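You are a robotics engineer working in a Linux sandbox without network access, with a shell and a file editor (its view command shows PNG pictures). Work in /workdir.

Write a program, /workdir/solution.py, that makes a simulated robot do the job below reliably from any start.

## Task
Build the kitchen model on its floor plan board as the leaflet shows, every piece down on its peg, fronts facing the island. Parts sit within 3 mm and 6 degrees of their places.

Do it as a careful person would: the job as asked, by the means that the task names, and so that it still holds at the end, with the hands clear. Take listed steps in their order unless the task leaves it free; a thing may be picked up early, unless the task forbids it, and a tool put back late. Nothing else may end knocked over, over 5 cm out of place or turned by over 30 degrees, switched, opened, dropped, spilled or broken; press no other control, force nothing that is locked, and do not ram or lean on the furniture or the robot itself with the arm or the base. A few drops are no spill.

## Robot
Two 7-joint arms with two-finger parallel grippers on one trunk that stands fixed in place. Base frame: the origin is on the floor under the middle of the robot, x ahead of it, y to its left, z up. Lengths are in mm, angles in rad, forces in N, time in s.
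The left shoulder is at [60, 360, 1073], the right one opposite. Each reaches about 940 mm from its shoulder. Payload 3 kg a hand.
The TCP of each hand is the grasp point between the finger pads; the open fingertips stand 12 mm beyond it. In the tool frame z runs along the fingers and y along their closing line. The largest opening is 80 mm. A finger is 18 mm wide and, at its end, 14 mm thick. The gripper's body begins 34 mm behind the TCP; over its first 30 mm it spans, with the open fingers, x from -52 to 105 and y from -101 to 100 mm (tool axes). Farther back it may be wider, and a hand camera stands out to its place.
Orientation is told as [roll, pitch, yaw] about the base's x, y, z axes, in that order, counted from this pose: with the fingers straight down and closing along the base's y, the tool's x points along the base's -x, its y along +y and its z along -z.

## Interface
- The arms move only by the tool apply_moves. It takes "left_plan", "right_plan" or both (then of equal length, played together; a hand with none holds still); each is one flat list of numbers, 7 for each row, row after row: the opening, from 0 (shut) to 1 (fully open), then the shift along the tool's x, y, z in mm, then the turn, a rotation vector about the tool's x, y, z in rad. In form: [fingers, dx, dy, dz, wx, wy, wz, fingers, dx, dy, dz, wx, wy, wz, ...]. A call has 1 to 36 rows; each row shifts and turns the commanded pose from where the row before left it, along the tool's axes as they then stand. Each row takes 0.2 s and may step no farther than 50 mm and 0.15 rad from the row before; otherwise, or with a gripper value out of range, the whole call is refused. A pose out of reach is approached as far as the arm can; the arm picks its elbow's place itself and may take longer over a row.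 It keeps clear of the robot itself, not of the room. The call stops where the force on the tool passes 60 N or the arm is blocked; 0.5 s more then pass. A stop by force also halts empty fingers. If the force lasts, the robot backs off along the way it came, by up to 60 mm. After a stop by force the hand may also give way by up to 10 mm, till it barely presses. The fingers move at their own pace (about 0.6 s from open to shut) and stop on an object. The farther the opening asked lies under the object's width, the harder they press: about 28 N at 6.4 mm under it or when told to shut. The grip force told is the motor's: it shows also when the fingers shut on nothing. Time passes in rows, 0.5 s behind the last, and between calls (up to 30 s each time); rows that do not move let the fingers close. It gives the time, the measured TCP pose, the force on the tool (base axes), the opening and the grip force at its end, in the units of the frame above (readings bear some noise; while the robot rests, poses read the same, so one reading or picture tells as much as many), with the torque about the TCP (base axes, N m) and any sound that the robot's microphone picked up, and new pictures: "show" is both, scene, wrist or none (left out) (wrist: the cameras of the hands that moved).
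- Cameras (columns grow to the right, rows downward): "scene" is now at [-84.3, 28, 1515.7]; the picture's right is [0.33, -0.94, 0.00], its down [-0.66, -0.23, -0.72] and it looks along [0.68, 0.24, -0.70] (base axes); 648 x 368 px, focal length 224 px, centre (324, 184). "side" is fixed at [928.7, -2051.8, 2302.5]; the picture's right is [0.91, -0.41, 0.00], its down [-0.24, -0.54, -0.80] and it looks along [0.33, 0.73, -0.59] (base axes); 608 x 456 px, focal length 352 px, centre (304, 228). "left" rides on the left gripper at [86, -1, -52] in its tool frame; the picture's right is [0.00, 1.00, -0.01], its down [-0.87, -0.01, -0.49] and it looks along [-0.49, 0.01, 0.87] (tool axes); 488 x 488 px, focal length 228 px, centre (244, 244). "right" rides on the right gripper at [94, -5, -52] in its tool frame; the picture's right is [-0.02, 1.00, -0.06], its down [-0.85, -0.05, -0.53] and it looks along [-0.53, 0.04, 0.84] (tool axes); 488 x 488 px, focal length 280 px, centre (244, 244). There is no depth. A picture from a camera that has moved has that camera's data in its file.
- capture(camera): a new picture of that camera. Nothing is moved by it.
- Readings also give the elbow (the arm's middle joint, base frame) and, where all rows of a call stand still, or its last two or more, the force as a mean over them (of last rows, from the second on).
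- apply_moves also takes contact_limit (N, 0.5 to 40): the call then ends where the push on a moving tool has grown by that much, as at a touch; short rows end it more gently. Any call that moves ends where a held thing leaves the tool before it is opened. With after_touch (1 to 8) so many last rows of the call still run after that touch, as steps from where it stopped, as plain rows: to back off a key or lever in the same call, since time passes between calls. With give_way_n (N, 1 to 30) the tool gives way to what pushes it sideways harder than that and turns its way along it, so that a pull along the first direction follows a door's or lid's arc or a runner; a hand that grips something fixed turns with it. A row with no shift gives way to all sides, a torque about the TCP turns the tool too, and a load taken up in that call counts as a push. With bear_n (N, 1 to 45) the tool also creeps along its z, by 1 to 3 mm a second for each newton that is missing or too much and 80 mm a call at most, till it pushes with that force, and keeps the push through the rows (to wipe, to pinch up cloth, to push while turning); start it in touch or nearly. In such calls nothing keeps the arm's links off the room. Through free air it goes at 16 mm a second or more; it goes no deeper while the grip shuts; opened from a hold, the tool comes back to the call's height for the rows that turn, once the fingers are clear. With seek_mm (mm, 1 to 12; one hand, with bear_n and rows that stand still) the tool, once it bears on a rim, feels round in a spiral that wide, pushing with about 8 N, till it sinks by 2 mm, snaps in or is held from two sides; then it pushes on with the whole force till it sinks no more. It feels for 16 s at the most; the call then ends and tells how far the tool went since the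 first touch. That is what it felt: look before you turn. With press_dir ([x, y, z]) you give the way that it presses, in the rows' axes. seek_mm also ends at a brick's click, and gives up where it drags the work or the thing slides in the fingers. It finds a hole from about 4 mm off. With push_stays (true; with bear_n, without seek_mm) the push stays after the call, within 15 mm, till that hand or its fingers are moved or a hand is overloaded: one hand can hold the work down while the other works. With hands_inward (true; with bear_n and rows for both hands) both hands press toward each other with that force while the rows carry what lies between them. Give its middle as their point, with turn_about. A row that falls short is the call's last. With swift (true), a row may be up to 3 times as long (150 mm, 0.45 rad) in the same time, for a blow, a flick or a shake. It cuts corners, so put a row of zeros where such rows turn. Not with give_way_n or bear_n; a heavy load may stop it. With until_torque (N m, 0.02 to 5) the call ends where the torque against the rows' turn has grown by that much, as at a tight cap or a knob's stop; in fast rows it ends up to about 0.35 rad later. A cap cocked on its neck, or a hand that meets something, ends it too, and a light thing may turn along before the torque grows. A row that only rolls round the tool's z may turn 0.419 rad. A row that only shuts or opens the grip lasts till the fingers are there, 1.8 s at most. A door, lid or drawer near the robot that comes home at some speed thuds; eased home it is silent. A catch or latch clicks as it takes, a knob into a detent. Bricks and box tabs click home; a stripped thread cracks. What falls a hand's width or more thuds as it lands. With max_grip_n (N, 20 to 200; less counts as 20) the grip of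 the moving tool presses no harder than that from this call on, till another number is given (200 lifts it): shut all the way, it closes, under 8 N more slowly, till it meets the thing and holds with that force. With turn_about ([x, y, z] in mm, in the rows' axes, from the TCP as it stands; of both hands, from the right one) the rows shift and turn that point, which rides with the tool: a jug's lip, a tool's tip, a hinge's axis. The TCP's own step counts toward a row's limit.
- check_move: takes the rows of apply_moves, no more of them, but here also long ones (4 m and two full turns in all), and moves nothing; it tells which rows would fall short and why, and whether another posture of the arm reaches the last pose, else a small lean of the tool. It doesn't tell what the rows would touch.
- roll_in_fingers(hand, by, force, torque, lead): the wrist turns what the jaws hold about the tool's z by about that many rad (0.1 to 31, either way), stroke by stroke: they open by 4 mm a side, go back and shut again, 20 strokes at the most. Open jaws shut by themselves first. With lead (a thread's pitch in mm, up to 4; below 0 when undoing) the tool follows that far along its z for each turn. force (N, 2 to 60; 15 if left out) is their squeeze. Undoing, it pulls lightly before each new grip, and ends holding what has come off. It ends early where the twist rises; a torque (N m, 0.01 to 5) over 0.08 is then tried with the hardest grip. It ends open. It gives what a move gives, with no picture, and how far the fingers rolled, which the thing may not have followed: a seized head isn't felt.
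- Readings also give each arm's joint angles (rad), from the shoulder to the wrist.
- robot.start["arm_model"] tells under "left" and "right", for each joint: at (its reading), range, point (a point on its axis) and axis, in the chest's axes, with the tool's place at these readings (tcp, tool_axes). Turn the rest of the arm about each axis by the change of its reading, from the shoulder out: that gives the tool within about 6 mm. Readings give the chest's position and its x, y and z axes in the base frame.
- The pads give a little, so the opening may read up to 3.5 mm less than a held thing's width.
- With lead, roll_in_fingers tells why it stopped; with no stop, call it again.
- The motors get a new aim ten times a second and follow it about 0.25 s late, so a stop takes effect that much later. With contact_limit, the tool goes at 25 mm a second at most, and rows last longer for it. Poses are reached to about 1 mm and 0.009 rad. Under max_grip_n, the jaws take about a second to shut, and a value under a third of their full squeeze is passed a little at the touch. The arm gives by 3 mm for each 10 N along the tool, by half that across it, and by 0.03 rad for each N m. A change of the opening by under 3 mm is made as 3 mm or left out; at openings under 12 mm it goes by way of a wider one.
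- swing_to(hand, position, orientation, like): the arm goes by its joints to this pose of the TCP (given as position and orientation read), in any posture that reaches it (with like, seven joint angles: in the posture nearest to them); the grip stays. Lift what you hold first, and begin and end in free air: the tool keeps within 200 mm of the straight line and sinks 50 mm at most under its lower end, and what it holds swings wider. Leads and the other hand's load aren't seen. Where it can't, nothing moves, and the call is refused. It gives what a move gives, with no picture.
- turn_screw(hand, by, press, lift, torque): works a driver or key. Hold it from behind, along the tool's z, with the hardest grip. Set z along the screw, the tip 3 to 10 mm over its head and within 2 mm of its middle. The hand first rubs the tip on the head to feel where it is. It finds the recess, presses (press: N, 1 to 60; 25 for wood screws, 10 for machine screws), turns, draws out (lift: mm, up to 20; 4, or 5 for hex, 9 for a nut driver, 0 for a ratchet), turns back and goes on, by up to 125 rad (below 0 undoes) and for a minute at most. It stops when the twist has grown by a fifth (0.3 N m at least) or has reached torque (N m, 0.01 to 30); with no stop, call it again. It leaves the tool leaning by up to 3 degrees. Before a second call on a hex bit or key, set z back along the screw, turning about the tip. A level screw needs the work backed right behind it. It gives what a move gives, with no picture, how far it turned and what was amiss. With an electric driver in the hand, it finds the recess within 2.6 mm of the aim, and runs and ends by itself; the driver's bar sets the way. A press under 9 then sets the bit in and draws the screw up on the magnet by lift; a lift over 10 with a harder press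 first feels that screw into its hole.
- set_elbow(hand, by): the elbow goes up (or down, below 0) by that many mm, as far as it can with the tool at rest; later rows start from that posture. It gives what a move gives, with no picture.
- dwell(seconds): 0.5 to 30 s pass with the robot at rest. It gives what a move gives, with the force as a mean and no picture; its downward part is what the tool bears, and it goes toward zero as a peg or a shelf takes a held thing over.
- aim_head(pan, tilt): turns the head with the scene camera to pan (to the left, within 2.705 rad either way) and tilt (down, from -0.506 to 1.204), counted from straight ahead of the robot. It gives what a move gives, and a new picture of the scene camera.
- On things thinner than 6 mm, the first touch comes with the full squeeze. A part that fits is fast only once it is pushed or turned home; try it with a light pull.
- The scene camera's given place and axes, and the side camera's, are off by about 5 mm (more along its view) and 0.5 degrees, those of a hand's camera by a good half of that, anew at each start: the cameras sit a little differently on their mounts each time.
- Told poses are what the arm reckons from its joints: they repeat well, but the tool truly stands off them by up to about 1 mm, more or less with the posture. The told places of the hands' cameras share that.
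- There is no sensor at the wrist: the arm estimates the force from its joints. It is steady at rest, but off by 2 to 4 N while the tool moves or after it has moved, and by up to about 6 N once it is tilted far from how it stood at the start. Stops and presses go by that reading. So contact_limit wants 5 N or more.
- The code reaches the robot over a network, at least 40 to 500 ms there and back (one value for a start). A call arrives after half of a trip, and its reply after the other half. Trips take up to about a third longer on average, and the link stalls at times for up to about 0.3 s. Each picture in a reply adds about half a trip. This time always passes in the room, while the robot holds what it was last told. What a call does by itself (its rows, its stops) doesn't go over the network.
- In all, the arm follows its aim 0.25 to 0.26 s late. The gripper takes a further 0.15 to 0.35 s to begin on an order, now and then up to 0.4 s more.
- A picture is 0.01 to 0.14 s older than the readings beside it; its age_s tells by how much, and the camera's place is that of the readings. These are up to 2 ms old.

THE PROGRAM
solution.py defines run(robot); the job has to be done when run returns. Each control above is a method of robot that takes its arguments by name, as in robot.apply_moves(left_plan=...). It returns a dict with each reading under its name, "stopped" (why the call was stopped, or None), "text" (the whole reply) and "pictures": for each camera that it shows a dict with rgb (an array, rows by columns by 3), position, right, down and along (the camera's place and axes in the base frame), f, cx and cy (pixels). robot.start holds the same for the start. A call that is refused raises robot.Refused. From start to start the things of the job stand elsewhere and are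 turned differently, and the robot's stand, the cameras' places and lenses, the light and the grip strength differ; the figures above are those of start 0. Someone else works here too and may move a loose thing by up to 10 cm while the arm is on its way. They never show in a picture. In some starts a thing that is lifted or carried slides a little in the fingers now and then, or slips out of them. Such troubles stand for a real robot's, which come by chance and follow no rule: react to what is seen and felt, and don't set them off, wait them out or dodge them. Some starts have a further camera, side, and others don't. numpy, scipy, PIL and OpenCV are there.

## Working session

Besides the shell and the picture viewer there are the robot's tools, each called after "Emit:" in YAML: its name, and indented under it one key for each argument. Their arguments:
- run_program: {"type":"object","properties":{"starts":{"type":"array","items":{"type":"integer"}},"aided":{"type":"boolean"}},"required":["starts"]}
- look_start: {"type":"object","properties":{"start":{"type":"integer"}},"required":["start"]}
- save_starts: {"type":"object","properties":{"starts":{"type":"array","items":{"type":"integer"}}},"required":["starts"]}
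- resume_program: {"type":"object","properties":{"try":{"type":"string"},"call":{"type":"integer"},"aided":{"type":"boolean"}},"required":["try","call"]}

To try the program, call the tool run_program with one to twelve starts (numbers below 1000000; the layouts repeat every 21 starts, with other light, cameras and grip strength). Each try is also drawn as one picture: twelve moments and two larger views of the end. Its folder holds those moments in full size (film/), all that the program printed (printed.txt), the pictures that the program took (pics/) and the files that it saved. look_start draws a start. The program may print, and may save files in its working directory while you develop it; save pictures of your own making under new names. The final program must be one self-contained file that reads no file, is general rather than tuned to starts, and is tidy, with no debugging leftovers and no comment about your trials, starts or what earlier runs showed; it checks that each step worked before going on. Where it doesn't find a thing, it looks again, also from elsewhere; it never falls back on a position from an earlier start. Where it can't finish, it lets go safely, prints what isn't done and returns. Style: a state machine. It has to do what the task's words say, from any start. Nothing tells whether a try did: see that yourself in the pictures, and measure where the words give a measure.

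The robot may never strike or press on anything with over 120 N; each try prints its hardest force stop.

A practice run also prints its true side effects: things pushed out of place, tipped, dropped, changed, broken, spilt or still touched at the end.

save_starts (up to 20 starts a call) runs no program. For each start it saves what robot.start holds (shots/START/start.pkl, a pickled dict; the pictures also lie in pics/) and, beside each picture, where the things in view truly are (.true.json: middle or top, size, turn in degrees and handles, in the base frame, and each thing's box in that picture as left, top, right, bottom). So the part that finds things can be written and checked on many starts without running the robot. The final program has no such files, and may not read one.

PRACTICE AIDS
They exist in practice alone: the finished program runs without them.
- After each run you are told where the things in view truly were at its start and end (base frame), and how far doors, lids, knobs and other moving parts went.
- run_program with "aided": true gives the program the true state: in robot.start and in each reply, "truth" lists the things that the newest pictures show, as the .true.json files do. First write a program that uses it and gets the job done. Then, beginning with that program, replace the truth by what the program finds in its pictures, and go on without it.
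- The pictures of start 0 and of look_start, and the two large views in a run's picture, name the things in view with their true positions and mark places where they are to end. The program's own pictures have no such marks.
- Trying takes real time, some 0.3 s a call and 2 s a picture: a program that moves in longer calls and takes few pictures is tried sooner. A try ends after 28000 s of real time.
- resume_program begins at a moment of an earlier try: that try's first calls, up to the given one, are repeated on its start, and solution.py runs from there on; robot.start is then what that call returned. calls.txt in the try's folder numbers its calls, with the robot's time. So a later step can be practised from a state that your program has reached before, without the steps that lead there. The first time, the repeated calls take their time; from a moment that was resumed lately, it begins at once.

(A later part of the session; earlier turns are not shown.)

```bash
cd /workdir/dev; cat src/62_lookout.py; cat src/65_plan.py | head -150
```

```text
# ---------------------------------------------------------------- looking

PIECES = (*ORDER, "rest")


class Lookout:
    """Takes pictures with the hands' cameras and keeps the scene up to date by them."""

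    def __init__(self, scene, arms):
        self.scene, self.arms = scene, arms
        self.chance = np.random.default_rng(0)
        self.doubts = set()     # things that a picture didn't show where they should be
        self.confirmed = {}     # how often each thing was doubted and then found unmoved

    def park(self, arm):
        if apart(arm.aim, arm.home)[0] > 5:
            arm.travel(Journey(arm.home, arm.body(arm.opening), self.scene.things() + self.scene.top()))

    def make_way_for(self, arm):
        self.park(self.arms[arm is self.arms[0]])

    def shoot(self, arm):
        shot = arm.shoot().balance(self.scene.table, self.scene.screens() + self.scene.boxes("board")[:1])
        record(self.scene, shot)  #DEV
        return shot

    def check(self, shot, *without):
        """What the shot should show, and doesn't, falls under doubt."""
        scene = self.scene
        for name in set(scene.poses) - set(without):
            shape, T, screens = scene.kit[name], scene.poses[name], scene.screens(name)
            if np.linalg.norm(shot.eye - T[:3, 3]) < 350 and share_in_view(shot, shape, T, screens) > 0.45:
                share, due = agreement([shot], shape, T, screens, slack_of(shot, T), True)
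                presence = (share * due + 3) / (due + 4) * ramp(skin_likeness([shot], shape, T, screens), 0.1, 0.5)
                if presence < 0.6: log("  presence", name, presence, due, share_in_view(shot, shape, T, screens))  #DEV
                if presence < 0.38 - 0.12 * self.confirmed.get(name, 0):
                    log("doubt", name, presence)  #DEV
                    self.doubts.add(name)

    def fit_base(self, name, shot):
        """Fits the thing that has the piece's peg anew, by a shot from above that peg."""
        scene, base = self.scene, CARRIERS.get(name, "board")
        T = fit_pose([shot], scene.kit[base], scene.poses[base], scene.screens(base), [1, 1, 0, 0, 0, 0.01], (6, 4, 2.5, 1.5),
                     pose(scene.seat(name)[:3, 3]))
        log("base", base, six(inv(scene.seat(name)) @ T @ inv(scene.poses[base]) @ scene.seat(name)), agreement([shot], scene.kit[base], T, scene.screens(base)))  #DEV
        scene.update(base, T)

    def look(self, points, ways, count, near, arms=None):
        """Takes up to that many shots that show the points, each from about its way and that near."""
        room, screens, shots = self.scene.things() + self.scene.headroom(), self.scene.screens(), []
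        views = [(arm, tool) for arm in arms or self.arms for tool in arm.viewpoints(self.chance, points, ways, near, room)]
        worth = np.zeros((len(views) + 1, len(points)))
        for row, (arm, tool) in zip(worth, views):
            shot = arm.preview(tool)
            rays = shot.eye - points
            row[:] = (np.minimum(1, near / np.linalg.norm(rays, axis=1)) ** 3 * ramp(np.sum(unit(rays) * ways, 1), 0.6, 0.9)
                      * (1 - apart(arm.aim, tool)[0] / 5000 - apart(arm.aim, tool)[1] / 40))
            row[row > 0.05] *= shot.sees(points[row > 0.05], screens, 25)
        seen = np.full(len(points), 0.05)
        for _ in range(3):
            chosen = best_cover(worth, seen, count - len(shots))
            for arm in sorted(self.arms, key=lambda arm: arm.aim[2, 3]):
                todo = [i for i in chosen if views[i][0] is arm]
                while todo:
                    i = min(todo, key=lambda i: len(arm.sweep(arm.aim, views[i][1])))
                    todo.remove(i)
                    if self.visit(*views[i]):
                        shots.append(self.shoot(arm))
                        seen = np.maximum(seen, worth[i])
                    worth[i] = 0
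        log("look", len(views), len(shots), seen.mean())  #DEV
        return shots

    def visit(self, arm, tool):
        try:
            self.make_way_for(arm)
            arm.opening = FULL_GAP
            arm.travel(Journey(tool, arm.body(FULL_GAP), self.scene.things() + self.scene.headroom()))
        except NoWay as trouble:
            log("visit", trouble, six(tool))  #DEV
            return False
        return True

    def look_at_board(self, arm):
        """Shots of the board from all round, to calibrate that hand's camera by."""
        corners = apply(self.scene.board, lifted(rectangle(170, 130), BOARD_TOP + 8))
        ways = unit(lifted(circle(0.9, sides=6), 1))
        return self.look(np.repeat(corners, len(ways), 0), np.tile(ways, (4, 1)), 6, 280, [arm])

    def look_over(self, places=None, radius=140.0):
        """Shots of the table, or only of its parts round some places, from all sides."""
        scene, half = self.scene, np.array(TABLE_SIZE) / 2
        cells = apply(scene.table, level_grid(15 - half, half, 57, 0)).reshape(-1, 3)
        cells = cells[np.any(apply(inv(scene.leaflet), cells)[:, :2] * [-1, 1] > -50, 1)]
        if places is not None:
            distances = np.linalg.norm(cells[:, None, :2] - np.array(places)[:, :2], axis=2).min(1)
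            cells = cells[distances < radius + distances.min()]
        points = np.repeat(np.concatenate([cells + 25 * UP, cells + 95 * UP]), 4, 0)
        ways = np.tile(unit(QUARTERS @ rot_z(np.pi / 4) + 1.2 * UP), (2 * len(cells), 1))
        return self.look(points, ways, 4 + len(cells) // 8, 300)

    def look_around(self, names, count):
        """Close shots of the pieces' sides."""
        scene, points, ways = self.scene, [], []
        for name in names:
            R, size = scene.poses[name][:3, :3], scene.kit[name].size
            for axis, side in itertools.product(np.argsort(np.abs(R[2]))[:2], (-1, 1)):
                points.append(scene.middle(name) + side * R[:, axis] * (size[axis] / 2 + 3))
                ways.append(unit(side * R[:, axis] + UP))
        return self.look(np.array(points), np.array(ways), count, 210)

    def certain(self, name, shots):
        """Whether the shots show a piece well enough to tell which one it is and where its front is."""
        scene = self.scene
        shape, T, screens = scene.kit[name], scene.poses[name], scene.screens(name)
        merit = merit_of(best_shots(shots, shape, T, screens), shape, T, screens)
        likeness, in_view = front_likeness(shots, shape, T, screens)
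        log("  certain?", name, six(T), merit, likeness, in_view)  #DEV
        return merit > 0.35 and (shape.marks is None or face_down(T) or (in_view > 0.9 and likeness > 0.45))

    def review_board(self, shots):
        """Fits the board anew, and looks for it afresh where the shots don't show it at its place."""
        scene, screens = self.scene, self.scene.screens()

        def fitted(guess):
            T = fit_pose(shots, scene.kit["board"], guess, screens, [10, 10, 0, 0, 0, 0.05], (8, 6, 4, 2.5, 1.5))
            return *agreement(shots, scene.kit["board"], T, screens), T

        share, expected, T = fitted(scene.board)
        if expected > 200 and share < 0.5:
            share, expected, T = max((fitted(guess_board(shot, scene.floor)[1]) for shot in shots), key=lambda fit: fit[0])
        log("  review board", share, expected, six(inv(scene.board) @ T))  #DEV
        self.confirm("board", apart(scene.board, T)[0] < 2)
        if expected > 200 and share >= 0.5:
            scene.update("board", T)

    def confirm(self, name, unmoved):
        self.confirmed[name] = unmoved * (self.confirmed.get(name, 0) + (name in self.doubts))

    def review(self, places, shots):
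        """Fits the things near the places anew; pieces that the shots don't show there are forgotten."""
        scene = self.scene
        self.review_board(shots)
        near = [name for name in PIECES if name in scene.poses
                and any(np.linalg.norm((scene.middle(name) - place)[:2]) < 130 for place in places)]
        for name in near:
            shape, before, screens = scene.kit[name], scene.poses[name], scene.screens(name)
            merit, T = refit(best_shots(shots, shape, before, screens), name, shape, before, screens)
            log("  review", name, merit, six(inv(before) @ T), name in scene.seated and six(inv(scene.seat(name)) @ T))  #DEV
            if merit > 0.3:
                scene.poses[name] = T
                if name in scene.seated and not scene.sits(name, T):
                    scene.unseat(name)
            elif name not in scene.seated or skin_likeness(shots, shape, before, screens) < 0.45:
                scene.forget(name)
            self.confirm(name, name in scene.poses and apart(before, T)[0] < 2)

    def ways_to_rest(self, name, fallen):
        """Orientations and heights at which to look for a piece."""
        floor = self.scene.floor
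        ways = [(np.eye(3), floor)]
        if fallen:
            ways = list(itertools.product(standing_turns(name), (floor, floor + (BOARD_TOP + 2) * self.scene.scale)))
        if name == "wall":
            ways += [(np.eye(3), floor + 9.5)] + [(rot([np.radians(roll), 0, 0]), floor) for roll in (78, 88, 98)]
        return ways

    def find(self, shots, fallen):
        """Looks in the shots for the pieces that the scene lacks; gives the names of those that are found."""
        scene, found = self.scene, []
        search = Search(shots, scene)
        for family in FAMILIES:
            names = [name for name in family if name not in scene.poses]
            for name, (_, T) in search.find(names, lambda name: self.ways_to_rest(name, fallen)).items():
                scene.poses[name] = T
                found.append(name)
        for name in found:
            shape, screens = scene.kit[name], scene.screens(name)
            T = settle(shots, name, shape, scene.poses[name], screens)[0][1]
            scene.poses[name] = refit(best_shots(shots, shape, T, screens), name, shape, T, screens)[1]
        return found


def best_cover(worth, seen, count):
    """Picks up to that many rows of worth, each time the one that adds most to what is seen."""
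    chosen = []
    for _ in range(count):
        gains = np.maximum(worth - seen, 0).sum(1)
        if gains.max() > 0.1:
            chosen.append(gains.argmax())
            seen = np.maximum(seen, worth[chosen[-1]])
    return chosen


# ---------------------------------------------------------------- planning

STOP_COST, BLOCKER_COST = 4.0, 6.0      # of setting a piece down on the way, and of moving another one aside


@dataclasses.dataclass
class Move:
    """One pick and place."""

    name: str
    arm: Arm
    entry: np.ndarray           # the tool pose that the open fingers go down to
    tool: np.ndarray            # the tool pose once they have shut
    opening: float
    width: float = 0.0
    grip: np.ndarray = None     # the tool pose in the piece's frame
    target: np.ndarray = None   # where the piece is set down, if not on its seat
    turn: np.ndarray = None     # how it is turned on its seat, if it fits in several ways


class Planner:
    """Finds the next move for a piece. Its lists of grips hold the left arm's, then the right arm's."""

    def __init__(self, scene, arms):
        self.scene, self.arms = scene, arms
        self.grips = {name: Grips(name, scene.kit[name], scene.scale) for name in ORDER}
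        self.setbacks = []      # hands and tool poses that didn't work out, each with a cost

    def rate(self, name, places, obstacles, among=True):
        among = np.split(np.broadcast_to(among, 2 * len(self.grips[name].poses)), 2)
        rated = [self.grips[name].rate(arm, places, obstacles, self.scene.floor, pick)
                 for arm, pick in zip(self.arms, among)]
        return (np.hstack([costs + self.reluctance(arm, tools) for arm, (costs, tools) in zip(self.arms, rated)]),
                np.hstack([tools for _, tools in rated]))

    def reluctance(self, arm, tools):
        """What earlier setbacks add to the cost of the tool poses; too many rule them out."""
        total = sum((cost * ramp(np.linalg.norm((tools - tool) * [90, 90, 90, 1], axis=(-2, -1)), 40, 10)
                     for hand, tool, cost in self.setbacks if hand == arm.hand), np.zeros(tools.shape[:-2]))
        return np.where(total > 16, np.inf, total)

    def fixtures(self, name):
        """What will be in the way for certain when it is the piece's turn."""
        scene = self.scene
        return scene.things(name, *scene.loose()) + Boxes.union(
            scene.boxes(other, scene.seat(other)) for other in ORDER[:ORDER.index(name)] if other not in scene.seated)

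    def picks(self, name, obstacles, tilting):
        """The cost of each grip where the piece is now, with the poses to go down to and to shut at."""
        T, grips = self.scene.poses[name], self.grips[name]
        costs, tools = (rows[0] for rows in self.rate(name, [T], obstacles))
        entries = tools.copy()
        for tilt in (-0.2, 0.2, -0.4, 0.4, -0.6, 0.6) if tilting else ():
            rated = [grips.rate_tilted(arm, T, tilt, obstacles, self.scene.floor) for arm in self.arms]
            tilted, starts, ends = map(np.concatenate, zip(*rated))
            tilted += np.concatenate([self.reluctance(arm, part[1]) for arm, part in zip(self.arms, rated)])
            better = tilted < costs
            costs[better], entries[better], tools[better] = tilted[better], starts[better], ends[better]
        return costs, entries, tools

    def hindrance(self, name, points):
        """How much the piece, left at each point, would be in the way of those that come before it."""
        scene, total = self.scene, np.zeros(len(points))
        for other in ORDER[:ORDER.index(name)]:
            if other in scene.loose():
                for T in (scene.poses[other], scene.seat(other)):
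                    higher = scene.floor + scene.kit[name].size[2] > scene.boxes(other, T).top() + 20
                    total += ramp(np.linalg.norm(points[:, :2] - T[:2, 3], axis=1), 165 if higher else 80, 60)
        return 2 * total

    def spots(self, name, count, staying):
        """Free points of the table or the board to set a piece down on, and a cost for each."""
        scene, shape = self.scene, self.scene.kit[name]
        radius = np.linalg.norm(shape.size[:2]) / 2
        half = np.array(TABLE_SIZE) / 2 - radius - 20
        points = apply(scene.table, level_grid(-half, half, 15, 0)).reshape(-1, 3)
        points[:, 2] = scene.floor_at(points)
        rim = np.abs((np.abs(apply(inv(scene.board), points)[:, :2]) - scene.kit["board"].size[:2] / 2).max(1))
        things = scene.screens(name) + scene.boxes("board")[1:] + ROOM.at(scene.table)
        room = np.minimum(things.distances(points + 4 * UP), rim + 4) - radius
        heads = things.distances(points + (shape.size[2] + 36) * UP)
        tools = np.array([pose(point + shape.size[2] * UP, FINGERS_DOWN) for point in points])
        reach = sum(ramp(arm.span(tools), SPAN[1] + 60, SPAN[1] - 10) for arm in self.arms)
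        detour = sum(np.linalg.norm(points - T[:3, 3], axis=1) for T in (scene.poses[name], scene.seat(name)))
        edge = ramp((np.abs(apply(inv(scene.table), points)[:, :2]) - half).max(1), -60, 0)
        costs = ramp(room, 35, 8) + edge + detour / 500 + staying * self.hindrance(name, points)
        order = np.where((room > 8) & (reach > 0), costs + 2 * ramp(heads, 120, 40) - reach, np.inf)
        for _ in range(count):
            i = order.argmin()
            if np.isfinite(order[i]):
                yield points[i], costs[i]
            order[np.linalg.norm(points - points[i], axis=1) < 65] = np.inf

    def places(self, name, turns, count, avoid=None):
        """For each free point and each way to rest there: the piece's poses, turned all round, and their cost."""
        scene, shape = self.scene, self.scene.kit[name]
        others = scene.screens(name) + scene.boxes("board")[1:] + (avoid or Boxes()).grown(8)
        for (point, cost), R in itertools.product(self.spots(name, count, avoid is not None), turns):
            alike = turns_alike(name) if abs(R[2, 2]) > 0.99 else 1
            turned = [shape.resting(rot_z(yaw) @ R, point) for yaw in np.arange(0, 6.2 / alike, np.pi / 6)]
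            nearby = others + scene.boxes("board")[:int(point[2] < scene.floor + 1)]
            turned = [T for T in turned if shape.boxes.at(T).gap(nearby, 10) > 8]
            if turned:
                yield turned, cost + STOP_COST

    def stops(self, name, turns, count, among, avoid):
        """Places to set a piece down at, the cost of each, and the cost of each grip there."""
        places, costs, rows = [], [], [np.zeros((0, 2 * len(self.grips[name].poses)))]
        for turned, cost in self.places(name, turns, count, avoid):
            places, costs = places + turned, costs + [cost] * len(turned)
            rows.append(self.rate(name, turned, self.scene.things(name), among)[0])
        return places, np.array(costs), np.concatenate(rows)

    def route(self, name, picks, seats, avoid):
        """The first move of the cheapest way to the seat or, with boxes to avoid, to a place clear of them."""
        costs, entries, tools = picks
        to_go, targets = np.where(avoid is None, seats, np.inf), [None] * len(seats)
        handy = cheapest(costs) | cheapest(seats)
        for turns, count, among in (([np.eye(3)], 14, handy), (standing_turns(name), 5, True)):
            if (costs + to_go).min() < (7 if among is handy else np.inf):
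                break
            places, extras, table = self.stops(name, turns, count, among, avoid)
            if not places:
                continue
            later = np.minimum((table + seats).min(1), table.min(1) + 2 * STOP_COST + 2)
            values = extras + np.where([avoid is not None and upright(T) for T in places], later, np.inf)
            for _ in range(3):
                values = np.minimum(values, (table + to_go).min(1) + extras)
                options = table + values[:, None]
                for i in np.flatnonzero(options.min(0) < to_go):
                    to_go[i], targets[i] = options[:, i].min(), places[options[:, i].argmin()]
        i = (costs + to_go).argmin()
        log("route", name, costs[i], to_go[i])  #DEV
        return self.move(name, i, entries[i], tools[i], targets[i]) if np.isfinite(costs[i] + to_go[i]) else None

    def move(self, name, i, entry, tool, target):
        """The move with the grip of that number."""
        scene, grips = self.scene, self.grips[name]
        side, number = divmod(i, len(grips.poses))
        arm, width = self.arms[side], grips.widths[number]
        grip = min(grips.alike @ grips.poses[number], key=lambda grip: apart(scene.poses[name] @ grip, tool)[1])
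        place = scene.seat(name) if target is None else target
        end = self.rate(name, [place], scene.things(name), np.arange(2 * len(grips.poses)) == i)[1][0, i] @ inv(grip)
        tilt = apart(scene.poses[name] @ grip, tool)[1]
        opening = tilted_gap(width, tilt) if tilt > 0.1 else self.opening(name, arm, tool, width)
        log("move", name, arm.hand, "tool", tool[:3, 3], tool[:3, 2], width, opening, "grip", grip[:3, 3], "to", end[:3, 3], target is None, tilt)  #DEV
        return Move(name, arm, entry, tool, opening, width, grip, None if target is None else end, inv(place) @ end)
```

```bash
cd /workdir/dev; cat src/65_plan.py | tail -n +151
```

```text
    def opening(self, name, arm, tool, width):
        """How far the fingers have room to open round a piece."""
        room = arm.body(width + FINGER_PLAY)[:4].at(tool).gap(self.scene.screens(name) + ROOM.at(self.scene.table))
        return min(FULL_GAP, width + FINGER_PLAY + np.clip(room - 3, 0, 10))

    def has_room(self, move, tool):
        hand = move.arm.body(move.width + FINGER_PLAY - 2).at(tool) + move.arm.wrist_boxes(tool[None])
        return hand.gap(self.scene.things(move.name)) > -0.5 and move.arm.reaches(tool, -3)

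    def approach(self, name, T, load):
        """The level shift that keeps a load best off its neighbours at a place, and the rise that takes it above them."""
        others = self.scene.screens(name)
        shifts = [np.zeros(3), *lifted(circle(6, sides=8), 0) @ self.scene.board[:3, :3].T]
        aside = max(shifts, key=lambda shift: load.at(pose(shift + 14 * UP)).gap(others, 7))
        near = self.scene.boxes(name, T).gaps(others, 25).min(0) < 22
        return aside, others[near].top() + 12 - self.scene.boxes(name, T).bottom() if near.any() else 0

    def way_in(self, move):
        """The journey of the empty hand to above the piece."""
        body = move.arm.body(move.opening)
        above = move.arm.within_reach(shifted(move.entry, max(self.scene.rise_to_clear(body.at(move.entry)), 40) * UP))
        return Journey(above, body, self.scene.things() + self.scene.top(), (*move.arm.sweep(above, move.entry), move.tool),
                       self.scene.headroom())

    def goal(self, move, held):
        """The tool pose that has the held piece at its target."""
        return (self.scene.seat(move.name) @ move.turn if move.target is None else move.target) @ inv(held)

    def load(self, move, held):
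        """The hand with the held piece, in the tool frame."""
        return move.arm.body(move.width) + self.scene.boxes(move.name, held)

    def way_over(self, move, held, high):
        """The journey of the held piece to above its neighbours at the target, or to just above its peg."""
        scene, goal, load = self.scene, self.goal(move, held), self.load(move, held)
        aside, rise = self.approach(move.name, goal @ held, load.at(goal))
        low = peg_height(move.name) * scene.scale + 6
        hover = shifted(goal, aside + (max(rise, low + 12) if high else low) * UP)
        return Journey(move.arm.within_reach(hover), load, scene.things(move.name) + scene.top(), (goal,))

    def feasible(self, move):
        """Rehearses a move; what the arm can't do is noted as a setback."""
        arm, held = move.arm, inv(move.grip)
        joints = arm.joints
        for start, journey in ((arm.aim, self.way_in(move)), (shifted(move.tool, 25 * UP), self.way_over(move, held, True))):
            joints = arm.rehearse(joints, start, journey)
            if joints is None:
                log("infeasible", six(journey.beyond[-1]))  #DEV
                self.setbacks.append((arm.hand, journey.beyond[-1], 30.0))
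                return False
        return True

    def refuge(self, move, held):
        """A place close by to set the held piece down at."""
        scene, name, options = self.scene, move.name, []
        now = move.arm.tool @ held
        for T, cost in self.places(name, standing_turns(name), 6):
            tools = (np.array(T)[:, None] @ self.grips[name].alike @ inv(held)).reshape(-1, 4, 4)
            for rise in (0, 5):
                costs = hand_costs(move.arm, shifted(tools, rise * UP), move.width + FINGER_PLAY, scene.things(name), scene.floor)
                costs += cost + rise + 3 * (not upright(T[0])) + self.reluctance(move.arm, tools)
                options.append((costs.min(), tools[costs.argmin()] @ held))
        cost, place = min(options, key=lambda option: option[0], default=(np.inf, now))
        if not np.isfinite(cost):
            raise Trouble(f"there is no place to set the {name} down")
        return place

    def blockers(self, name, costs, tools):
        """For the grips that the fewest loose pieces stand in the way of: those pieces and the room the hand needs."""
        scene, grips, options = self.scene, self.grips[name], {}
        for i in np.argsort(costs)[:min(150, np.isfinite(costs).sum())]:
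            side, grip = divmod(i, len(grips.poses))
            arm = self.arms[side]
            hand = arm.body(grips.widths[grip] + FINGER_PLAY).at(tools[i]) + arm.wrist_boxes(tools[i:i + 1])
            names = self.touching(hand, name)
            options.setdefault(names, (costs[i] + BLOCKER_COST * len(names), names, hand))
        return [option[1:] for option in sorted(options.values(), key=lambda option: option[0])[:4]]

    def touching(self, boxes, name):
        return tuple(other for other in self.scene.loose() if other != name and self.scene.boxes(other).gap(boxes, 6) < 4)

    def clearing(self, options, waiting):
        """A move that takes a piece out of the room that a hand needs."""
        for names, room in options if len(waiting) < 4 else ():
            for name in names if not set(names) & set(waiting) else ():
                move = self.plan(name, room, waiting)
                if move:
                    return move
        return None

    def plan(self, name, avoid=None, waiting=()):
        """The next move towards seating a piece or, with boxes to avoid, towards leaving it clear of them."""
        scene, waiting = self.scene, (*waiting, name)
        things, fixed = scene.things(name), scene.things(name, *scene.loose())
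        seats = self.rate(name, [scene.seat(name)], things if avoid is None else self.fixtures(name))[0][0]
        if avoid is None:
            room = scene.boxes(name, scene.seat(name))
            if self.touching(room, name):
                return self.clearing([(self.touching(room, name), room)], waiting)
            if not np.isfinite(seats).any():
                costs, tools = self.rate(name, [scene.seat(name)], fixed)
                return self.clearing(self.blockers(name, costs[0], tools[0]), waiting)
        if name == "wall" and face_down(scene.poses[name]):
            return None
        for tilting in (False, True):
            picks = self.picks(name, things, tilting)
            move = np.isfinite(picks[0]).any() and self.route(name, picks, seats, avoid)
            move = move or self.clearing(self.blockers(name, *self.picks(name, fixed, tilting)[:2]), waiting)
            if move:
                return move
        return None

    def proposal(self):
        """Frees what the next piece would shut in, then goes on with that piece."""
        scene, name = self.scene, self.scene.next_piece()
        fixed = scene.things(*scene.loose())
        built = fixed + scene.boxes(name, scene.seat(name))
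        for other in scene.loose():
            if other != name and np.linalg.norm(scene.middle(other) - scene.seat(name)[:3, 3]) < 350:
                before, after = (self.picks(other, things, False)[0].min() for things in (fixed, built))
                move = after > max(before + 1, 5) and self.plan(other, scene.boxes(other).grown(30))
                if move:
                    return move
        return self.plan(name)

    def next_move(self):
        for _ in range(10):
            move = self.proposal()
            if not move or self.feasible(move):
                return move
        return None


def cheapest(costs, count=16):
    """Marks each arm's cheapest grips."""
    return np.concatenate([part <= np.sort(part)[count] for part in np.split(costs, 2)]) & np.isfinite(costs)


def face_down(T):
    return T[2, 1] > 0.85
```

```bash
cd /workdir/dev; cat src/70_job.py; cat sm.py seg.sh rl.py ed.py build.sh
```

```text
# ---------------------------------------------------------------- the job

OVERVIEWS = (   # rounds of places to look for the board from, for each arm: x, y, heading and lean
    (((380, 330, 0, 0.15), (520, 330, -0.7, 0)), ((380, -100, 0, 0.15), (560, -120, 0.7, 0))),
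    (((600, 250, 0, -0.3), (420, 300, -1.4, 0)), ((600, -100, 0, -0.3), (420, -150, 1.4, 0))))
OVERVIEW_HEIGHT = 1140.0
MOST_TROUBLES, MOST_MOVES, MOST_PRESSES, MOST_INSPECTIONS = 10, 80, 9, 3


class State(enum.Enum):
    OVERVIEW = enum.auto()      # find the table and the board
    CALIBRATE = enum.auto()     # measure the board and the hands' cameras
    SEARCH = enum.auto()        # look for what is missing or in doubt
    CHOOSE = enum.auto()        # plan the next move
    TIP_UP = enum.auto()        # stand a wall up that lies on its face
    REACH = enum.auto()         # go above the piece and see that all is in place
    GRASP = enum.auto()         # take the piece and lift it
    CARRY = enum.auto()         # bring it above its seat or a free place
    SEAT = enum.auto()          # lower it on its peg
    SET_DOWN = enum.auto()      # lower it on a free place
    RELEASE = enum.auto()       # let go and see how it stands
    RECOVER = enum.auto()       # free the hand after a trouble
    INSPECT = enum.auto()       # look the whole model over
    FINISH = enum.auto()        # take the hands away and report


class Job:
    """The state machine. Each state is the method of its name, which gives the next state."""

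    def __init__(self, robot):
        self.robot = robot
        self.arms = [Arm(robot, hand) for hand in HANDS]
        self.scene = self.lookout = self.planner = None
        self.move = None
        self.held = None        # the pose of the held piece in the tool frame
        self.leads = []         # places near which something has to be looked for
        self.unproven = set()   # pieces whose fronts haven't been seen
        self.troubles = collections.Counter()
        self.moves = self.second_looks = self.inspections = 0
        self.approved = False

    def run(self):
        state = State.OVERVIEW
        while state:
            log(f"== {state.name} t={max(a.reply['t'] for a in self.arms)}")  #DEV
            if max(a.reply['t'] for a in self.arms) > CAP: state = State.FINISH  #DEV
            try:
                state = getattr(self, state.name.lower())()
            except (Trouble, self.robot.Refused) as trouble:
                state = self.after(trouble, state)

    def after(self, trouble, state):
        """The state to go on with after a trouble."""
        print(f"{state.name.lower()}: {trouble}")
        log("TROUBLE", state.name, trouble)  #DEV
        step = self.scene and self.scene.next_piece()
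        self.troubles[step] += 1
        if state is State.FINISH:
            return None
        return State.RECOVER if self.planner and self.troubles[step] < MOST_TROUBLES else State.FINISH

    def overview(self):
        shots = []
        for arm in self.arms:
            raised = shifted(arm.aim, (OVERVIEW_HEIGHT - arm.aim[2, 3]) * UP)
            arm.move([raised, pose((380, arm.side * 330, OVERVIEW_HEIGHT), FINGERS_DOWN)], opening=FULL_GAP)
        for places in OVERVIEWS:
            for arm, views in zip(self.arms, places):
                for x, y, heading, lean in views:
                    view = pose((x, y, OVERVIEW_HEIGHT), rot_z(heading) @ rot([0, lean, 0]) @ FINGERS_DOWN)
                    arm.follow(arm.sweep(arm.aim, view, 45))
                    shots.append(arm.shoot())
                    record(None, shots[-1])  #DEV
            merit, board, scale = find_board(shots)
            log("overview", merit, six(board), scale)  #DEV
            if merit > 0.3:
                self.scene = Scene(find_table(shots, board), board, scale)
                self.lookout = Lookout(self.scene, self.arms)
                return State.CALIBRATE
        raise Trouble("the floor plan board isn't to be seen")

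    def calibrate(self):
        scene, shots = self.scene, []
        for _ in range(2):
            shots += [shot for arm in self.arms[::-1] for shot in self.lookout.look_at_board(arm)]
            board, scale = fit_board(shots, scene.board, scene.scale, (8, 6, 4))
            if agreement(shots, BOARD.scaled(scale), board, slack=3)[0] < 0.6:
                _, board, scale = find_board(shots)
            board, scale = fit_board(shots, board, scale, (5, 4, 4, 3, 2, 1.5, 1.5), [a.mount for a in self.arms])
            log("calibrated", agreement(shots, BOARD.scaled(scale), board), six(board), scale, [a.mount for a in self.arms])  #DEV
            if agreement(shots, BOARD.scaled(scale), board, slack=2)[0] > 0.55:
                scene.measure(board, scale)
                self.planner = Planner(scene, self.arms)
                return State.SEARCH
        raise Trouble("the close pictures don't show the board")

    def search(self):
        scene, lookout = self.scene, self.lookout
        places = self.leads + [scene.middle(name) for name in lookout.doubts if name in scene.poses]
        shots = lookout.look_over(places or None)
        if not places:
            scene.leaflet = find_leaflet(shots, scene.table)
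        lookout.review(places, shots)
        self.leads, lookout.doubts, fallen = [], set(), bool(places)
        for rounds_left in (3, 2, 1, 0):
            found = lookout.find(shots, fallen)
            unsure = [name for name in found if name in ORDER and not lookout.certain(name, shots)]
            missing = [name for name in ORDER if name not in scene.poses]
            log("found", found, "unsure", unsure, "missing", missing)  #DEV
            if not (rounds_left and unsure + missing):
                break
            shots += lookout.look_around(unsure, 2 + len(unsure)) if unsure else []
            shots += lookout.look_over() if missing else []
            fallen |= bool(missing) and rounds_left < 3
            for family in FAMILIES:
                for name in set(family) & set(found) if set(family) & set(unsure + missing) else ():
                    scene.forget(name)
        self.unproven -= set(found)
        self.unproven |= {name for name in found if name in unsure or not upright(scene.poses[name])}
        compare(scene, found)  #DEV
        return State.CHOOSE

    def choose(self):
        name = self.scene.next_piece()
        if self.lookout.doubts or self.leads:
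            return State.SEARCH
        if name is None:
            return State.INSPECT
        if self.moves >= MOST_MOVES:
            return State.FINISH
        self.move = None
        if name not in self.scene.poses:
            raise Trouble(f"the {name} isn't to be seen")
        self.move = self.planner.next_move()
        if not self.move:
            self.leads.append(self.scene.middle(name))
            raise Trouble(f"no hand can get the {name} to its peg")
        self.moves += 1
        return State.REACH

    def tip_up(self):
        pass

    def reach(self):
        arm = self.move.arm
        self.lookout.make_way_for(arm)
        arm.opening = self.move.opening
        arm.travel(self.planner.way_in(self.move))
        self.sight()
        return State.SEARCH if self.lookout.doubts else State.GRASP

    def sight(self):
        """Looks at the piece to be taken, and corrects the move by what is seen."""
        scene, move, name = self.scene, self.move, self.move.name
        shot, before = self.lookout.shoot(move.arm), scene.poses[name]
        spread = [2, 2, 0, 0, 0, 0.05 * (turns_alike(name) < 3 or not upright(before))]
        scene.poses[name] = fit_pose([shot], scene.kit[name], before, scene.screens(name), spread, (8, 5, 3, 1.5))
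        change = scene.poses[name] @ inv(before)
        move.entry, move.tool = change @ move.entry, change @ move.tool
        self.lookout.check(shot)
        log("sight", name, six(inv(before) @ scene.poses[name]), "tool", six(inv(move.entry) @ move.arm.tool)); compare(scene, [name])  #DEV

    def grasp(self):
        scene, move, arm, name = self.scene, self.move, self.move.arm, self.move.name
        body = arm.body(move.opening)
        depth = scene.boxes(name).top() - body.at(move.entry).bottom()
        close = arm.within_reach(shifted(move.entry, (depth + 10) * UP))
        arm.travel(Journey(close, body, scene.things() + scene.top(), (move.entry, move.tool)), 30)
        arm.move([move.entry], 5, contact_limit=8)
        self.sight()
        if name in self.lookout.doubts:
            raise Trouble(f"the {name} isn't between the fingers")
        arm.home_in(move.entry, np.zeros(3), 1.0)
        arm.move([arm.aim @ inv(move.entry) @ move.tool], 10, opening=0, rest=5)
        log("closed", arm.gap, move.width, arm.force)  #DEV
        if not -4 < arm.gap - move.width < 2:
            raise Trouble(f"the fingers haven't got the {name} squarely")
        self.held = pinched(inv(arm.tool) @ move.tool) @ inv(move.grip)
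        self.second_looks = 0
        arm.move([shifted(arm.aim, 25 * UP)], 8)
        return State.CARRY

    def holding(self):
        return self.held is not None and self.move.arm.gap > self.move.width - 6

    def goal(self):
        return self.planner.goal(self.move, self.held)

    def carry(self):
        for high in (True, False):
            self.move.arm.travel(self.planner.way_over(self.move, self.held, high), 30)
            if not self.take_aim(high):
                return State.CARRY
        return State.SEAT if self.move.target is None else State.SET_DOWN

    def take_aim(self, high=False):
        """Looks at the held piece and at its target. Tells whether to go on: a slide is measured from higher up."""
        scene, move, arm, name = self.scene, self.move, self.move.arm, self.move.name
        if not self.holding():
            raise Trouble(f"the {name} has slipped out of the fingers")
        scene.poses[name] = arm.tool @ self.held
        shot = self.lookout.shoot(arm)
        slid = fit_slide(shot, scene.kit[name], self.held, scene.screens(name))
        if slid is not None: log("slid", "HL"[not high], six(slid @ inv(self.held))[[0, 2, 4]].round(1))  #DEV
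        if slid is not None and high:
            self.held = slid
            scene.poses[name] = arm.tool @ slid
        elif slid is not None and self.second_looks < 2:
            self.second_looks += 1
            return False
        if move.target is None:
            self.lookout.fit_base(name, shot)
        self.lookout.check(shot, name)
        compare(scene, [name, CARRIERS.get(name, "board")])  #DEV
        if self.lookout.doubts & {"board", CARRIERS.get(name)} and move.target is None:
            raise Trouble(f"the peg of the {name} isn't where it was")
        if move.target is None and not self.planner.has_room(move, self.goal()):
            raise Trouble(f"the {name} has slid too far in the fingers")
        return True

    def press(self, goal, limit):
        """Lowers the held piece till it bears; gives its height above the goal."""
        arm = self.move.arm
        arm.follow([shifted(arm.aim, (goal[2, 3] - arm.tool[2, 3] - 3 - limit / 3) * UP)], 2, rest=0, contact_limit=limit)
        log("press", six(inv(goal) @ arm.tool), arm.force, arm.stopped)  #DEV
        if not self.holding():
            raise Trouble(f"the {self.move.name} has slipped out of the fingers")
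        return arm.tool[2, 3] - goal[2, 3]

    def seat(self):
        arm, name, misses = self.move.arm, self.move.name, []
        peg = peg_height(name) * self.scene.scale
        for _ in range(MOST_PRESSES):
            goal, foot = self.goal(), self.held[:3, 3]
            hover = shifted(goal, next_offset(goal[:3, 1], misses) + (peg + 3) * UP)
            arm.move([arm.correction(hover)], 4, rest=0)
            arm.home_in(hover, foot, 0.6)
            tried = apply(arm.tool, foot) - apply(goal, foot)
            height = self.press(goal, 6)
            if 1.2 < height < peg + 1.5:
                height = self.press(goal, 16)
            log("tried", name, goal[:3, :3].T @ (tried * [1, 1, 0]), height)  #DEV
            if height < 2.8:
                return State.RELEASE
            misses.append((tried, height < peg - 1))
            arm.move([shifted(arm.aim, max(peg + 4 - height, 3) * UP)], 4)
            if not self.take_aim():
                return State.CARRY
        raise Trouble(f"the {name} doesn't go down on its peg")

    def set_down(self):
        goal = self.goal()
        self.move.arm.move([shifted(goal, 8 * UP)], 6, rest=0)
        if self.press(goal, 6) > 3:
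            self.press(goal, 9)
        return State.RELEASE

    def release(self):
        scene, move, arm, name = self.scene, self.move, self.move.arm, self.move.name
        goal = self.goal() @ self.held
        scene.poses[name] = shifted(goal, ((arm.tool @ self.held)[:3, 3] - goal[:3, 3]) * [1, 1, 0])
        self.let_go(self.planner.opening(name, arm, arm.tool, move.width))
        shot = self.lookout.shoot(arm)
        spread = [1, 1, 0, 0, 0, 0.03 * (turns_alike(name) < 3)]
        scene.poses[name] = fit_pose([shot], scene.kit[name], scene.poses[name], scene.screens(name), spread)
        self.lookout.confirmed.pop(name, None)
        self.lookout.check(shot)
        log("released", name, six(inv(goal) @ scene.poses[name])); compare(scene, [name])  #DEV
        if move.target is None:
            scene.poses[name] = scene.poses[name] @ inv(move.turn)
            scene.seated.append(name)
            if not scene.sits(name, scene.poses[name]):
                self.lookout.doubts.add(name)
        elif name in self.unproven:
            self.lose(name)
        self.withdraw(arm)
        return State.CHOOSE

    def let_go(self, opening):
        """Opens the fingers and lifts them off the piece."""
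        arm, self.held = self.move.arm, None
        arm.follow([], opening=opening)
        top = self.scene.boxes(self.move.name).top()
        arm.move([shifted(arm.aim, max(10, top + 20 - arm.body(opening).at(arm.tool).bottom()) * UP)], 10)

    def withdraw(self, arm):
        """Lifts the hand above all that stands on the table."""
        rise = self.scene.rise_to_clear(arm.body(arm.opening).at(arm.tool))
        if rise > 0:
            arm.move([arm.within_reach(shifted(arm.aim, rise * UP))], 30, rest=0)

    def lose(self, name):
        """Forgets a piece, so that it is looked for where it was last."""
        self.leads.append(self.scene.middle(name))
        self.scene.forget(name)

    def recover(self):
        move, scene = self.move, self.scene
        if move and self.held is not None:
            scene.poses[move.name] = move.arm.tool @ self.held
            if self.holding():
                self.planner.setbacks.append((move.arm.hand, self.goal(), 5.0))
                move.arm.follow([shifted(move.arm.aim, 15 * UP)], 8)
                move.target = self.planner.refuge(move, self.held)
                return State.CARRY
            self.held = None
            self.lose(move.name)
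        elif move and move.name in scene.poses:
            self.planner.setbacks.append((move.arm.hand, move.tool, 5.0))
            self.leads.append(scene.middle(move.name))
            move.arm.follow([], opening=max(move.opening, move.arm.opening))
        self.move = None
        for arm in self.arms:
            self.withdraw(arm)
        return State.SEARCH

    def inspect(self):
        scene = self.scene
        self.inspections += 1
        shots = self.lookout.look_around(ORDER, 7)
        self.lookout.review([scene.middle(name) for name in ORDER], shots)
        self.approved = scene.next_piece() is None
        compare(scene, ORDER)  #DEV
        if self.approved or self.inspections >= MOST_INSPECTIONS:
            return State.FINISH
        self.leads += [scene.seat(name)[:3, 3] for name in ORDER if name not in scene.poses]
        return State.CHOOSE

    def finish(self):
        undone = [name for name in ORDER if not self.scene or name not in self.scene.seated]
        print("Not on their pegs: " + ", ".join(undone) if undone else
              "The model is built." if self.approved else "The model is built, but not looked over.")
        if self.holding():
            arm = self.move.arm
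            drop = self.planner.load(self.move, self.held).at(arm.tool).bottom() - self.scene.floor + 3
            arm.follow([shifted(arm.aim, -drop * UP)], 3, contact_limit=6)
            self.scene.poses[self.move.name] = arm.tool @ self.held
            self.let_go(self.move.width + FINGER_PLAY)
        for arm in self.arms if self.lookout else ():
            self.withdraw(arm)
            self.lookout.park(arm)


def pinched(offset):
    """What is left of a piece's offset in the tool frame once the pads have squared it."""
    return pose(offset[:3, 3] * [1, 0, 1], rot(rotvec(offset[:3, :3]) * [0, 1, 0]))


def next_offset(closing, misses):
    """The level offset at which the peg most likely is; it is surest along the closing line.

    Each miss is an offset, and whether the piece sank as far as the peg's chamfer there.
    """
    grid = level_grid((-5, -5), (5.1, 5.1), 0.25, 0)
    along = grid @ unit(closing * [1, 1, 0])
    odds = np.exp(-0.5 * (np.sum(grid ** 2, 2) / 2.0 ** 2 + along ** 2 / 1.8 ** 2))
    for miss, chamfer in misses:
        distance = np.linalg.norm(grid[..., :2] - miss[:2], axis=2)
        odds *= ramp(distance, 0.8, 1.9) * (1 - 0.8 * ramp(distance, 2.4, 3.2) * chamfer)
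    return grid.reshape(-1, 3)[ndimage.gaussian_filter(odds, 2.5).argmax()]


def run(robot):
    robot = spy(robot)  #DEV
    Job(robot).run()
    report()  #DEV
"""compact summary of a run's log: one line per move"""
import sys,re,glob
def nums(s): return [float(x) for x in re.findall(r'-?\d+\.?\d*(?:e-?\d+)?',s)]
def summary(d,lo=0,hi=1e9):
    t=0;cur='';out=[];pic=0;st=''
    def flush():
        nonlocal cur
        if cur and lo<=t<=hi: out.append(cur)
        cur=''
    for l in open(d+'/log.txt'):
        l=l.rstrip()
        if l.startswith('=='):
            st=l.split()[1];t=nums(l)[0]
            if st in('SEARCH','INSPECT','FINISH','TIP_UP'): flush();cur=f'{t:.0f} {st}'
        elif l.startswith('  pic'): pic=int(l.split()[1])
        elif l.startswith('move '):
            flush();m=re.match(r'move (.*) (left|right) tool',l);cur=f"{t:.0f} #{pic} {m[1]} {m[2][0].upper()}{'' if 'True' in l else '>tbl'}";name=m[1]
        elif l.startswith('tried'): v=nums(l[l.index('['):]);cur+=f' ({v[0]:.1f},{v[1]:.1f}:{v[3]:.1f})'
        elif l.startswith('TROUBLE'): cur+=f' !!#{pic} '+re.sub(r'the commanded.*|the (left|right) arm |stopped in row','',l[8:])[:110]
        elif l.startswith('doubt'): cur+=f' ?#{pic} '+l[6:]
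        elif l.startswith('slid'): cur+=f' ~#{pic}'+re.sub(r' +',' ',l[4:])
        elif l.startswith('found'): cur+=' '+re.sub(r"'",'',l if len(l)<150 else l[l.index('unsure'):])
        elif l.startswith('look'): cur+=' L'+l.split()[2]
        elif l.startswith('  ERR'):
            v=nums(l[l.index('['):]);n=l[6:l.index('[')-1]
            if max(map(abs,v[:3]))>1.6 or abs(v[3])>3 or abs(v[4]-v[5])>3: cur+=f' E#{pic}[{n[:4]} {v[0]} {v[1]} {v[2]} y{v[3]:.0f} t{v[4]:.0f}/{v[5]:.0f}]'
        elif l.startswith('  TRUE moved'):
            n=l[13:l.index('[')-1];v=nums(l[l.index('['):])
            if not cur or n not in cur.split('(')[0][:32] or st in('REACH','GRASP','SEARCH'): cur+=f' MOVED#{pic}[{n} {v[3]-v[0]:.0f} {v[4]-v[1]:.0f} {v[5]-v[2]:.0f} y{v[7]-v[6]:.0f} t{v[8]:.0f}]'
    flush();return out
if __name__=='__main__':
    for d in sorted(glob.glob('/workdir/runs/'+sys.argv[1])):
        print('#####',d[14:]);print('\n'.join(x[:int(sys.argv[4]) if len(sys.argv)>4 else 330] for x in summary(d,*map(float,sys.argv[2:4]))))
#!/bin/sh
# seg.sh run t0 t1 : log between times
awk -v a=$2 -v b=$3 '/^==/{split($3,x,"=");t=x[2]+0} t>=a&&t<=b' /workdir/runs/$1/log.txt | grep -v -e '^swing' -e '^\[\] ' | sed 's/  */ /g; s/stopped in row.*changed by as much.*/TOUCH/; s/\[ /[/g; s/ \]/]/g' | cut -c1-${4:-170}
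"""load a run's shots"""
from lib import *
import pickle,glob
from PIL import Image
from mos import mos
class Run:
    def __init__(s,name):
        s.d=sorted(glob.glob('/workdir/runs/'+name))[-1];f=open(s.d+'/shots.pkl','rb');s.start=pickle.load(f);s.m={}
        try:
            while 1: m=pickle.load(f);s.m[m['n']]=m
        except (EOFError,pickle.UnpicklingError): pass
        fs=sorted((f for f in glob.glob(s.d+'/pics/*.png') if not f.split('/')[-1].startswith('000_')),key=lambda f:int(f.split('/')[-1].split('_')[0]));s.f=dict(zip(s.m,fs[2:]))
    def scene(s,n):
        m=s.m[n]['scene'];S=Scene(m['table'],m['poses']['board'],m['scale']);S.table=m['table'];S.leaflet=m['leaflet'];S.poses=dict(m['poses']);S.seated=list(m['seated']);return S
    def pic(s,n):
        m=s.m[n];T=m['told']
        return dict(rgb=np.array(Image.open(s.f[n]).convert('RGB')),position=T[:3,3],right=T[:3,0],down=T[:3,1],along=T[:3,2],f=m['f'],cx=m['centre'][0]+.5,cy=m['centre'][1]+.5)
    def shot(s,n):
        m=s.m[n];b=Boxes();b.__dict__.update(m['blockers']);sh=Shot(s.pic(n),m['mount'],m['tool'],b);sh.n=n
        if m['scene']: S=s.scene(n);sh.balance(S.table,S.screens()+S.boxes('board')[:1])
        return sh
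    def ns(s,a=0,b=1e9): return [n for n in s.m if a<=n<=b]
    def shots(s,a,b): return [s.shot(n) for n in s.ns(a,b)]
    def truth(s,n): return {TRUE_NAMES.get(t['name'],t['name']):t for t in s.m[n]['truth']}
    def capture(s,camera):
        n=[n for n in s.m if s.m[n]['cam']==camera][0];p=s.pic(n)
        R=Rotation.from_euler("xyz",s.start[camera+"_orientation"]).as_matrix()@FINGERS_DOWN
        T=pose(s.start[camera+'_position'],R)@inv(s.m[n]['tool']);p['position']=apply(T,p['position'])
        for k in('right','down','along'):p[k]=T[:3,:3]@p[k]
        return dict(pictures={camera:p})
    def arms(s): return [Arm(s,h) for h in HANDS]
def over(shot,items,c=None,half=None,size=360,S=None):
    """items: (shape,T,colour); crop round c"""
    if c is None: p=shot.centre;r=244
    else: p=shot.project(np.array(c,float));r=half*shot.f/apply(inv(shot.camera),c)[2]
    k=size/2/r;M=np.array([[k,0,size/2-k*p[0]],[0,k,size/2-k*p[1]]])
    im=cv2.warpAffine(shot.rgb,M,(size,size),flags=cv2.INTER_CUBIC)
    for shape,T,col,*bl in items:
        for q in outline_in(shot,shape,T,bl[0] if bl else Boxes())[2]: cv2.circle(im,tuple(np.int32(np.round((q-p)*k+size/2)).tolist()),1,col,-1)
    im=im[::-1,::-1].copy();cv2.putText(im,str(getattr(shot,'n','')),(3,14),0,.5,(255,255,0));return im
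def show(R,ns,name=None,half=60,size=360,cols=4,draw=True,c=None):
    ims=[]
    for n in ns:
        S=R.scene(n);sh=R.shot(n)
        it=[(S.kit[k],T,(0,255,0) if k==name else (0,160,255),S.screens(k)) for k,T in S.poses.items() if draw and (k==name or draw==2)]
        ims.append(over(sh,it,c if c is not None else S.middle(name) if name in S.poses else None,half,size))
    mos(ims,'/tmp/o.png',cols,1)
def sub(p,*pairs):
    p='/workdir/dev/src/'+p;s=open(p).read()
    for a,b in zip(pairs[::2],pairs[1::2]):
        assert s.count(a)==1,(p,s.count(a),a)
        s=s.replace(a,b)
    open(p,'w').write(s)
def cut(p,a,b,new):
    """replace from marker a up to (not incl.) marker b (None = end)"""
    p='/workdir/dev/src/'+p;s=open(p).read();assert s.count(a)==1,(p,s.count(a),a)
    i=s.index(a);j=len(s) if b is None else s.index(b,i+1)
    open(p,'w').write(s[:i]+new+s[j:])
#!/bin/sh
cd /workdir/dev; cat src/*.py > lib.py
grep -v '#DEV$' lib.py > final.py
case "$1" in dev) cp lib.py ../solution.py;; final) cp final.py ../solution.py;; esac
python3 -c "import lib" && (python3 -m pyflakes final.py 2>/dev/null || true)
```

```bash
cd /workdir/dev; python3 sm.py '013_start6' 0 3000 260 | head -50; echo; python3 sm.py '013_start4' 0 3000 200 | head -60
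```

```text
##### 013_start6
 L6 L6
79 SEARCH L23 unsure [microwave, oven, narrow cabinet, dishwasher, sink] missing [] L7 unsure [microwave, sink] missing [] L4 unsure [microwave] missing [] L3 found [microwave, fridge, oven, pantry] unsure [microwave] missing []
328 #177 corner L E#184[corn 0.5 -2.7 -0.3 y-0 t0/0] E#190[corn 2.4 0.2 -0.1 y0 t0/0] E#193[corn 2.7 -0.5 -0.1 y-0 t0/0] (-0.1,0.1:-0.1)
376 #198 narrow cabinet R (-0.6,-0.0:-0.1)
422 #223 drawers L>tbl
472 #247 drawers R (0.5,0.1:-0.0)
518 #273 dishwasher R E#287[dish 0.3 0.8 23.9 y0 t0/1] !!#287 CARRY was stopped (it fell short) E#293[dish -0.1 0.8 23.1 y-0 t1/1] !!#293 CARRY was stopped (it fell short) E#299[dish 0.2 0.5 23.3 y-0 t0/0] !!#299 CARRY was stopped (it fell short) E#307[dish -0
628 FINISH

##### 013_start4
 L6 L6
77 SEARCH L23 unsure [drawers, wide cabinet] missing [] L4 found [corner, narrow cabinet, drawers, dishwasher, sink, wide cabinet] unsure [drawers, wide cabinet] missing [] L4 found [corner, narrow ca
305 #180 corner L (0.0,-0.3:0.1)
350 #200 oven R>tbl E#210[oven -1.3 -0.3 0.2 y5 t0/0]
399 #224 drawers L>tbl
450 SEARCH L7 found [drawers] unsure [] missing []
493 #277 narrow cabinet L (0.0,-0.5:0.1)
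540 #301 drawers R (0.6,0.3:0.2)
591 #331 dishwasher R E#345[dish -2.0 -0.5 0.4 y0 t0/0] E#348[dish -2.2 -0.6 0.2 y0 t0/0] (0.0,0.2:4.5) E#353[dish -1.8 0.2 0.4 y-0 t0/0] E#353[boar -1.7 -0.4 -0.4 y-0 t0/0] (-1.7,0.3:7.7) MOVED#353[c
644 #366 sink L (-0.0,0.2:0.4)
690 #391 fridge R>tbl
735 #416 wide cabinet L E#433[wide 1.7 0.2 0.6 y-0 t0/0] (-0.5,-0.2:0.1)
780 #441 wall L (0.2,0.3:0.2)
812 #463 microwave L (0.1,0.5:-0.2)
853 #486 fridge R ?#494 wall 0.375
873 SEARCH L6 found [] unsure [] missing []
926 #520 fridge R (0.3,0.1:-0.1)
976 #547 oven R (0.1,0.0:-0.1)
1008 #567 pantry L ?#585 hob 0.337 (-0.1,0.1:0.2)
1053 SEARCH L7 found [] unsure [] missing []
1102 #617 island L (0.3,-0.2:-0.1)
1148 #641 slab L>tbl E#654[slab 1.9 0.0 0.2 y0 t0/0] E#662[slab 1.7 -0.1 0.1 y1 t0/0]
1178 #662 slab R ?#681 fridge 0.265 (-0.3,-0.3:-0.7) E#687[slab 1.8 0.5 0.6 y-0 t0/0]
1224 SEARCH L7 found [] unsure [] missing []
1252 #709 wall L>tbl
1294 #732 drawers R ?#740 dishwasher 0.302
1312 SEARCH L7 found [] unsure [] missing []
1356 #765 drawers R (0.3,0.4:-0.1)
1398 #788 wall L (0.1,-0.5:0.1) ?#813 pantry 0.0
1442 SEARCH L7 found [] unsure [] missing []
1486 #838 bowl L E#843[bowl 0.1 -1.8 0.0 y0 t0/0] (0.2,0.3:-0.8)
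1529 #862 hob L (0.7,-0.0:-0.5)
1567 #887 left stool L (-0.5,-0.2:0.2)
1601 #909 right stool R ?#926 sink 0.059 (-0.1,-0.5:-0.2)
1658 SEARCH L8 found [] unsure [] missing []
1702 INSPECT L7 E#998[frid -0.5 2.6 0.4 y0 t0/0] E#998[righ 4.9 -38.1 -0.4 y0 t0/0]
1756 FINISH
```

```bash
cd /workdir/dev; sh seg.sh 013_start6 518 575 220; ls /workdir/runs/013_start6; grep -n -A12 '^27[5-9]\b' /workdir/runs/013_start6/calls.txt | cut -c1-300 | head -30
```

```text
== GRASP t=522.6
 pic 281 right
sight dishwasher [0.51 0.39 0. 0. 0. 0.74] tool [2.57 -1.13 -0.45 0.11 0.17 0.49]
 ERR dishwasher [-0.1 0.8 -0.3] yaw 1.2 tilt 0.0 0
closed 31.9 31.83 [0.4 -0.6 0.8]
== CARRY t=535.8
 TRUE moved dishwasher [549.0, -289.0, 756.0] -> [552.0, 193.0, 805.0] 48.0 -> -1.0 tilt 1
 pic 287 right
held 0.036 [0.05 -0.13 0.06 0. 0. -0.] 0.183 [1.79 0. 0.81 0. -8.08 0.] 5.477
base board [0.02 0.58 0. 0. 0. 0.01] [0.81 299.]
 ERR dishwasher [0.3 0.8 23.9] yaw 0.4 tilt 0.2 1
 ERR board [-0.3 0.8 -0.4] yaw 0.1 tilt 0.0 0
TROUBLE CARRY the right arm was stopped (it fell short)
== RECOVER t=546.6
== CARRY t=548.3
 TRUE moved dishwasher [552.0, 193.0, 805.0] -> [464.0, 145.0, 769.0] -1.0 -> 90.0 tilt 1
 pic 293 right
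held 0.022 [0.04 0.2 0.06 -0.02 0.01 0.02] 0.17 [2.37 0. 0.27 0. -7.62 0.] 5.501
 ERR dishwasher [-0.1 0.8 23.1] yaw -0.2 tilt 0.6 1
 ERR board [-0.3 0.8 -0.4] yaw 0.1 tilt 0.0 0
TROUBLE CARRY the right arm was stopped (it fell short)
== RECOVER t=555.7
== CARRY t=557.3
 pic 299 right
held 0.046 [0.11 0.14 0.01 -0. 0.01 0.] 0.186 [1.28 0. 2.55 0. -3.86 0.] 4.465
 ERR dishwasher [0.2 0.5 23.3] yaw -0.0 tilt 0.2 0
 ERR board [-0.3 0.8 -0.4] yaw 0.1 tilt 0.0 0
TROUBLE CARRY the right arm was stopped (it fell short)
== RECOVER t=567.0
== CARRY t=568.7
 pic 307 right
held 0.088 [0.18 0.08 0.29 -0.01 -0.06 0.01] 0.165 [1.22 0. 2.2 0. -3.86 0.] 4.156
 ERR dishwasher [-0.3 0.3 23.6] yaw -0.0 tilt 0.4 0
 ERR board [-0.3 0.8 -0.4] yaw 0.1 tilt 0.0 0
TROUBLE CARRY the right arm was stopped (it fell short)
calls.txt
film
film.png
log.txt
pics
printed.txt
shots.pkl
solution.py
275:275 518.8 s check_move
276:276 522.6 s apply_moves
277:277 523.1 s capture
278:278 523.9 s check_move
279:279 526.4 s apply_moves
280-280 529.4 s apply_moves
281-281 529.9 s capture
282-282 531.3 s apply_moves
283-283 533.8 s apply_moves
284-284 535.8 s apply_moves
285-285 536.4 s check_move
286-286 543.4 s apply_moves
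287-287 543.9 s capture
288-288 544.8 s check_move
289-289 546.6 s apply_moves
290-290 548.3 s apply_moves
291-291 548.9 s check_move
```

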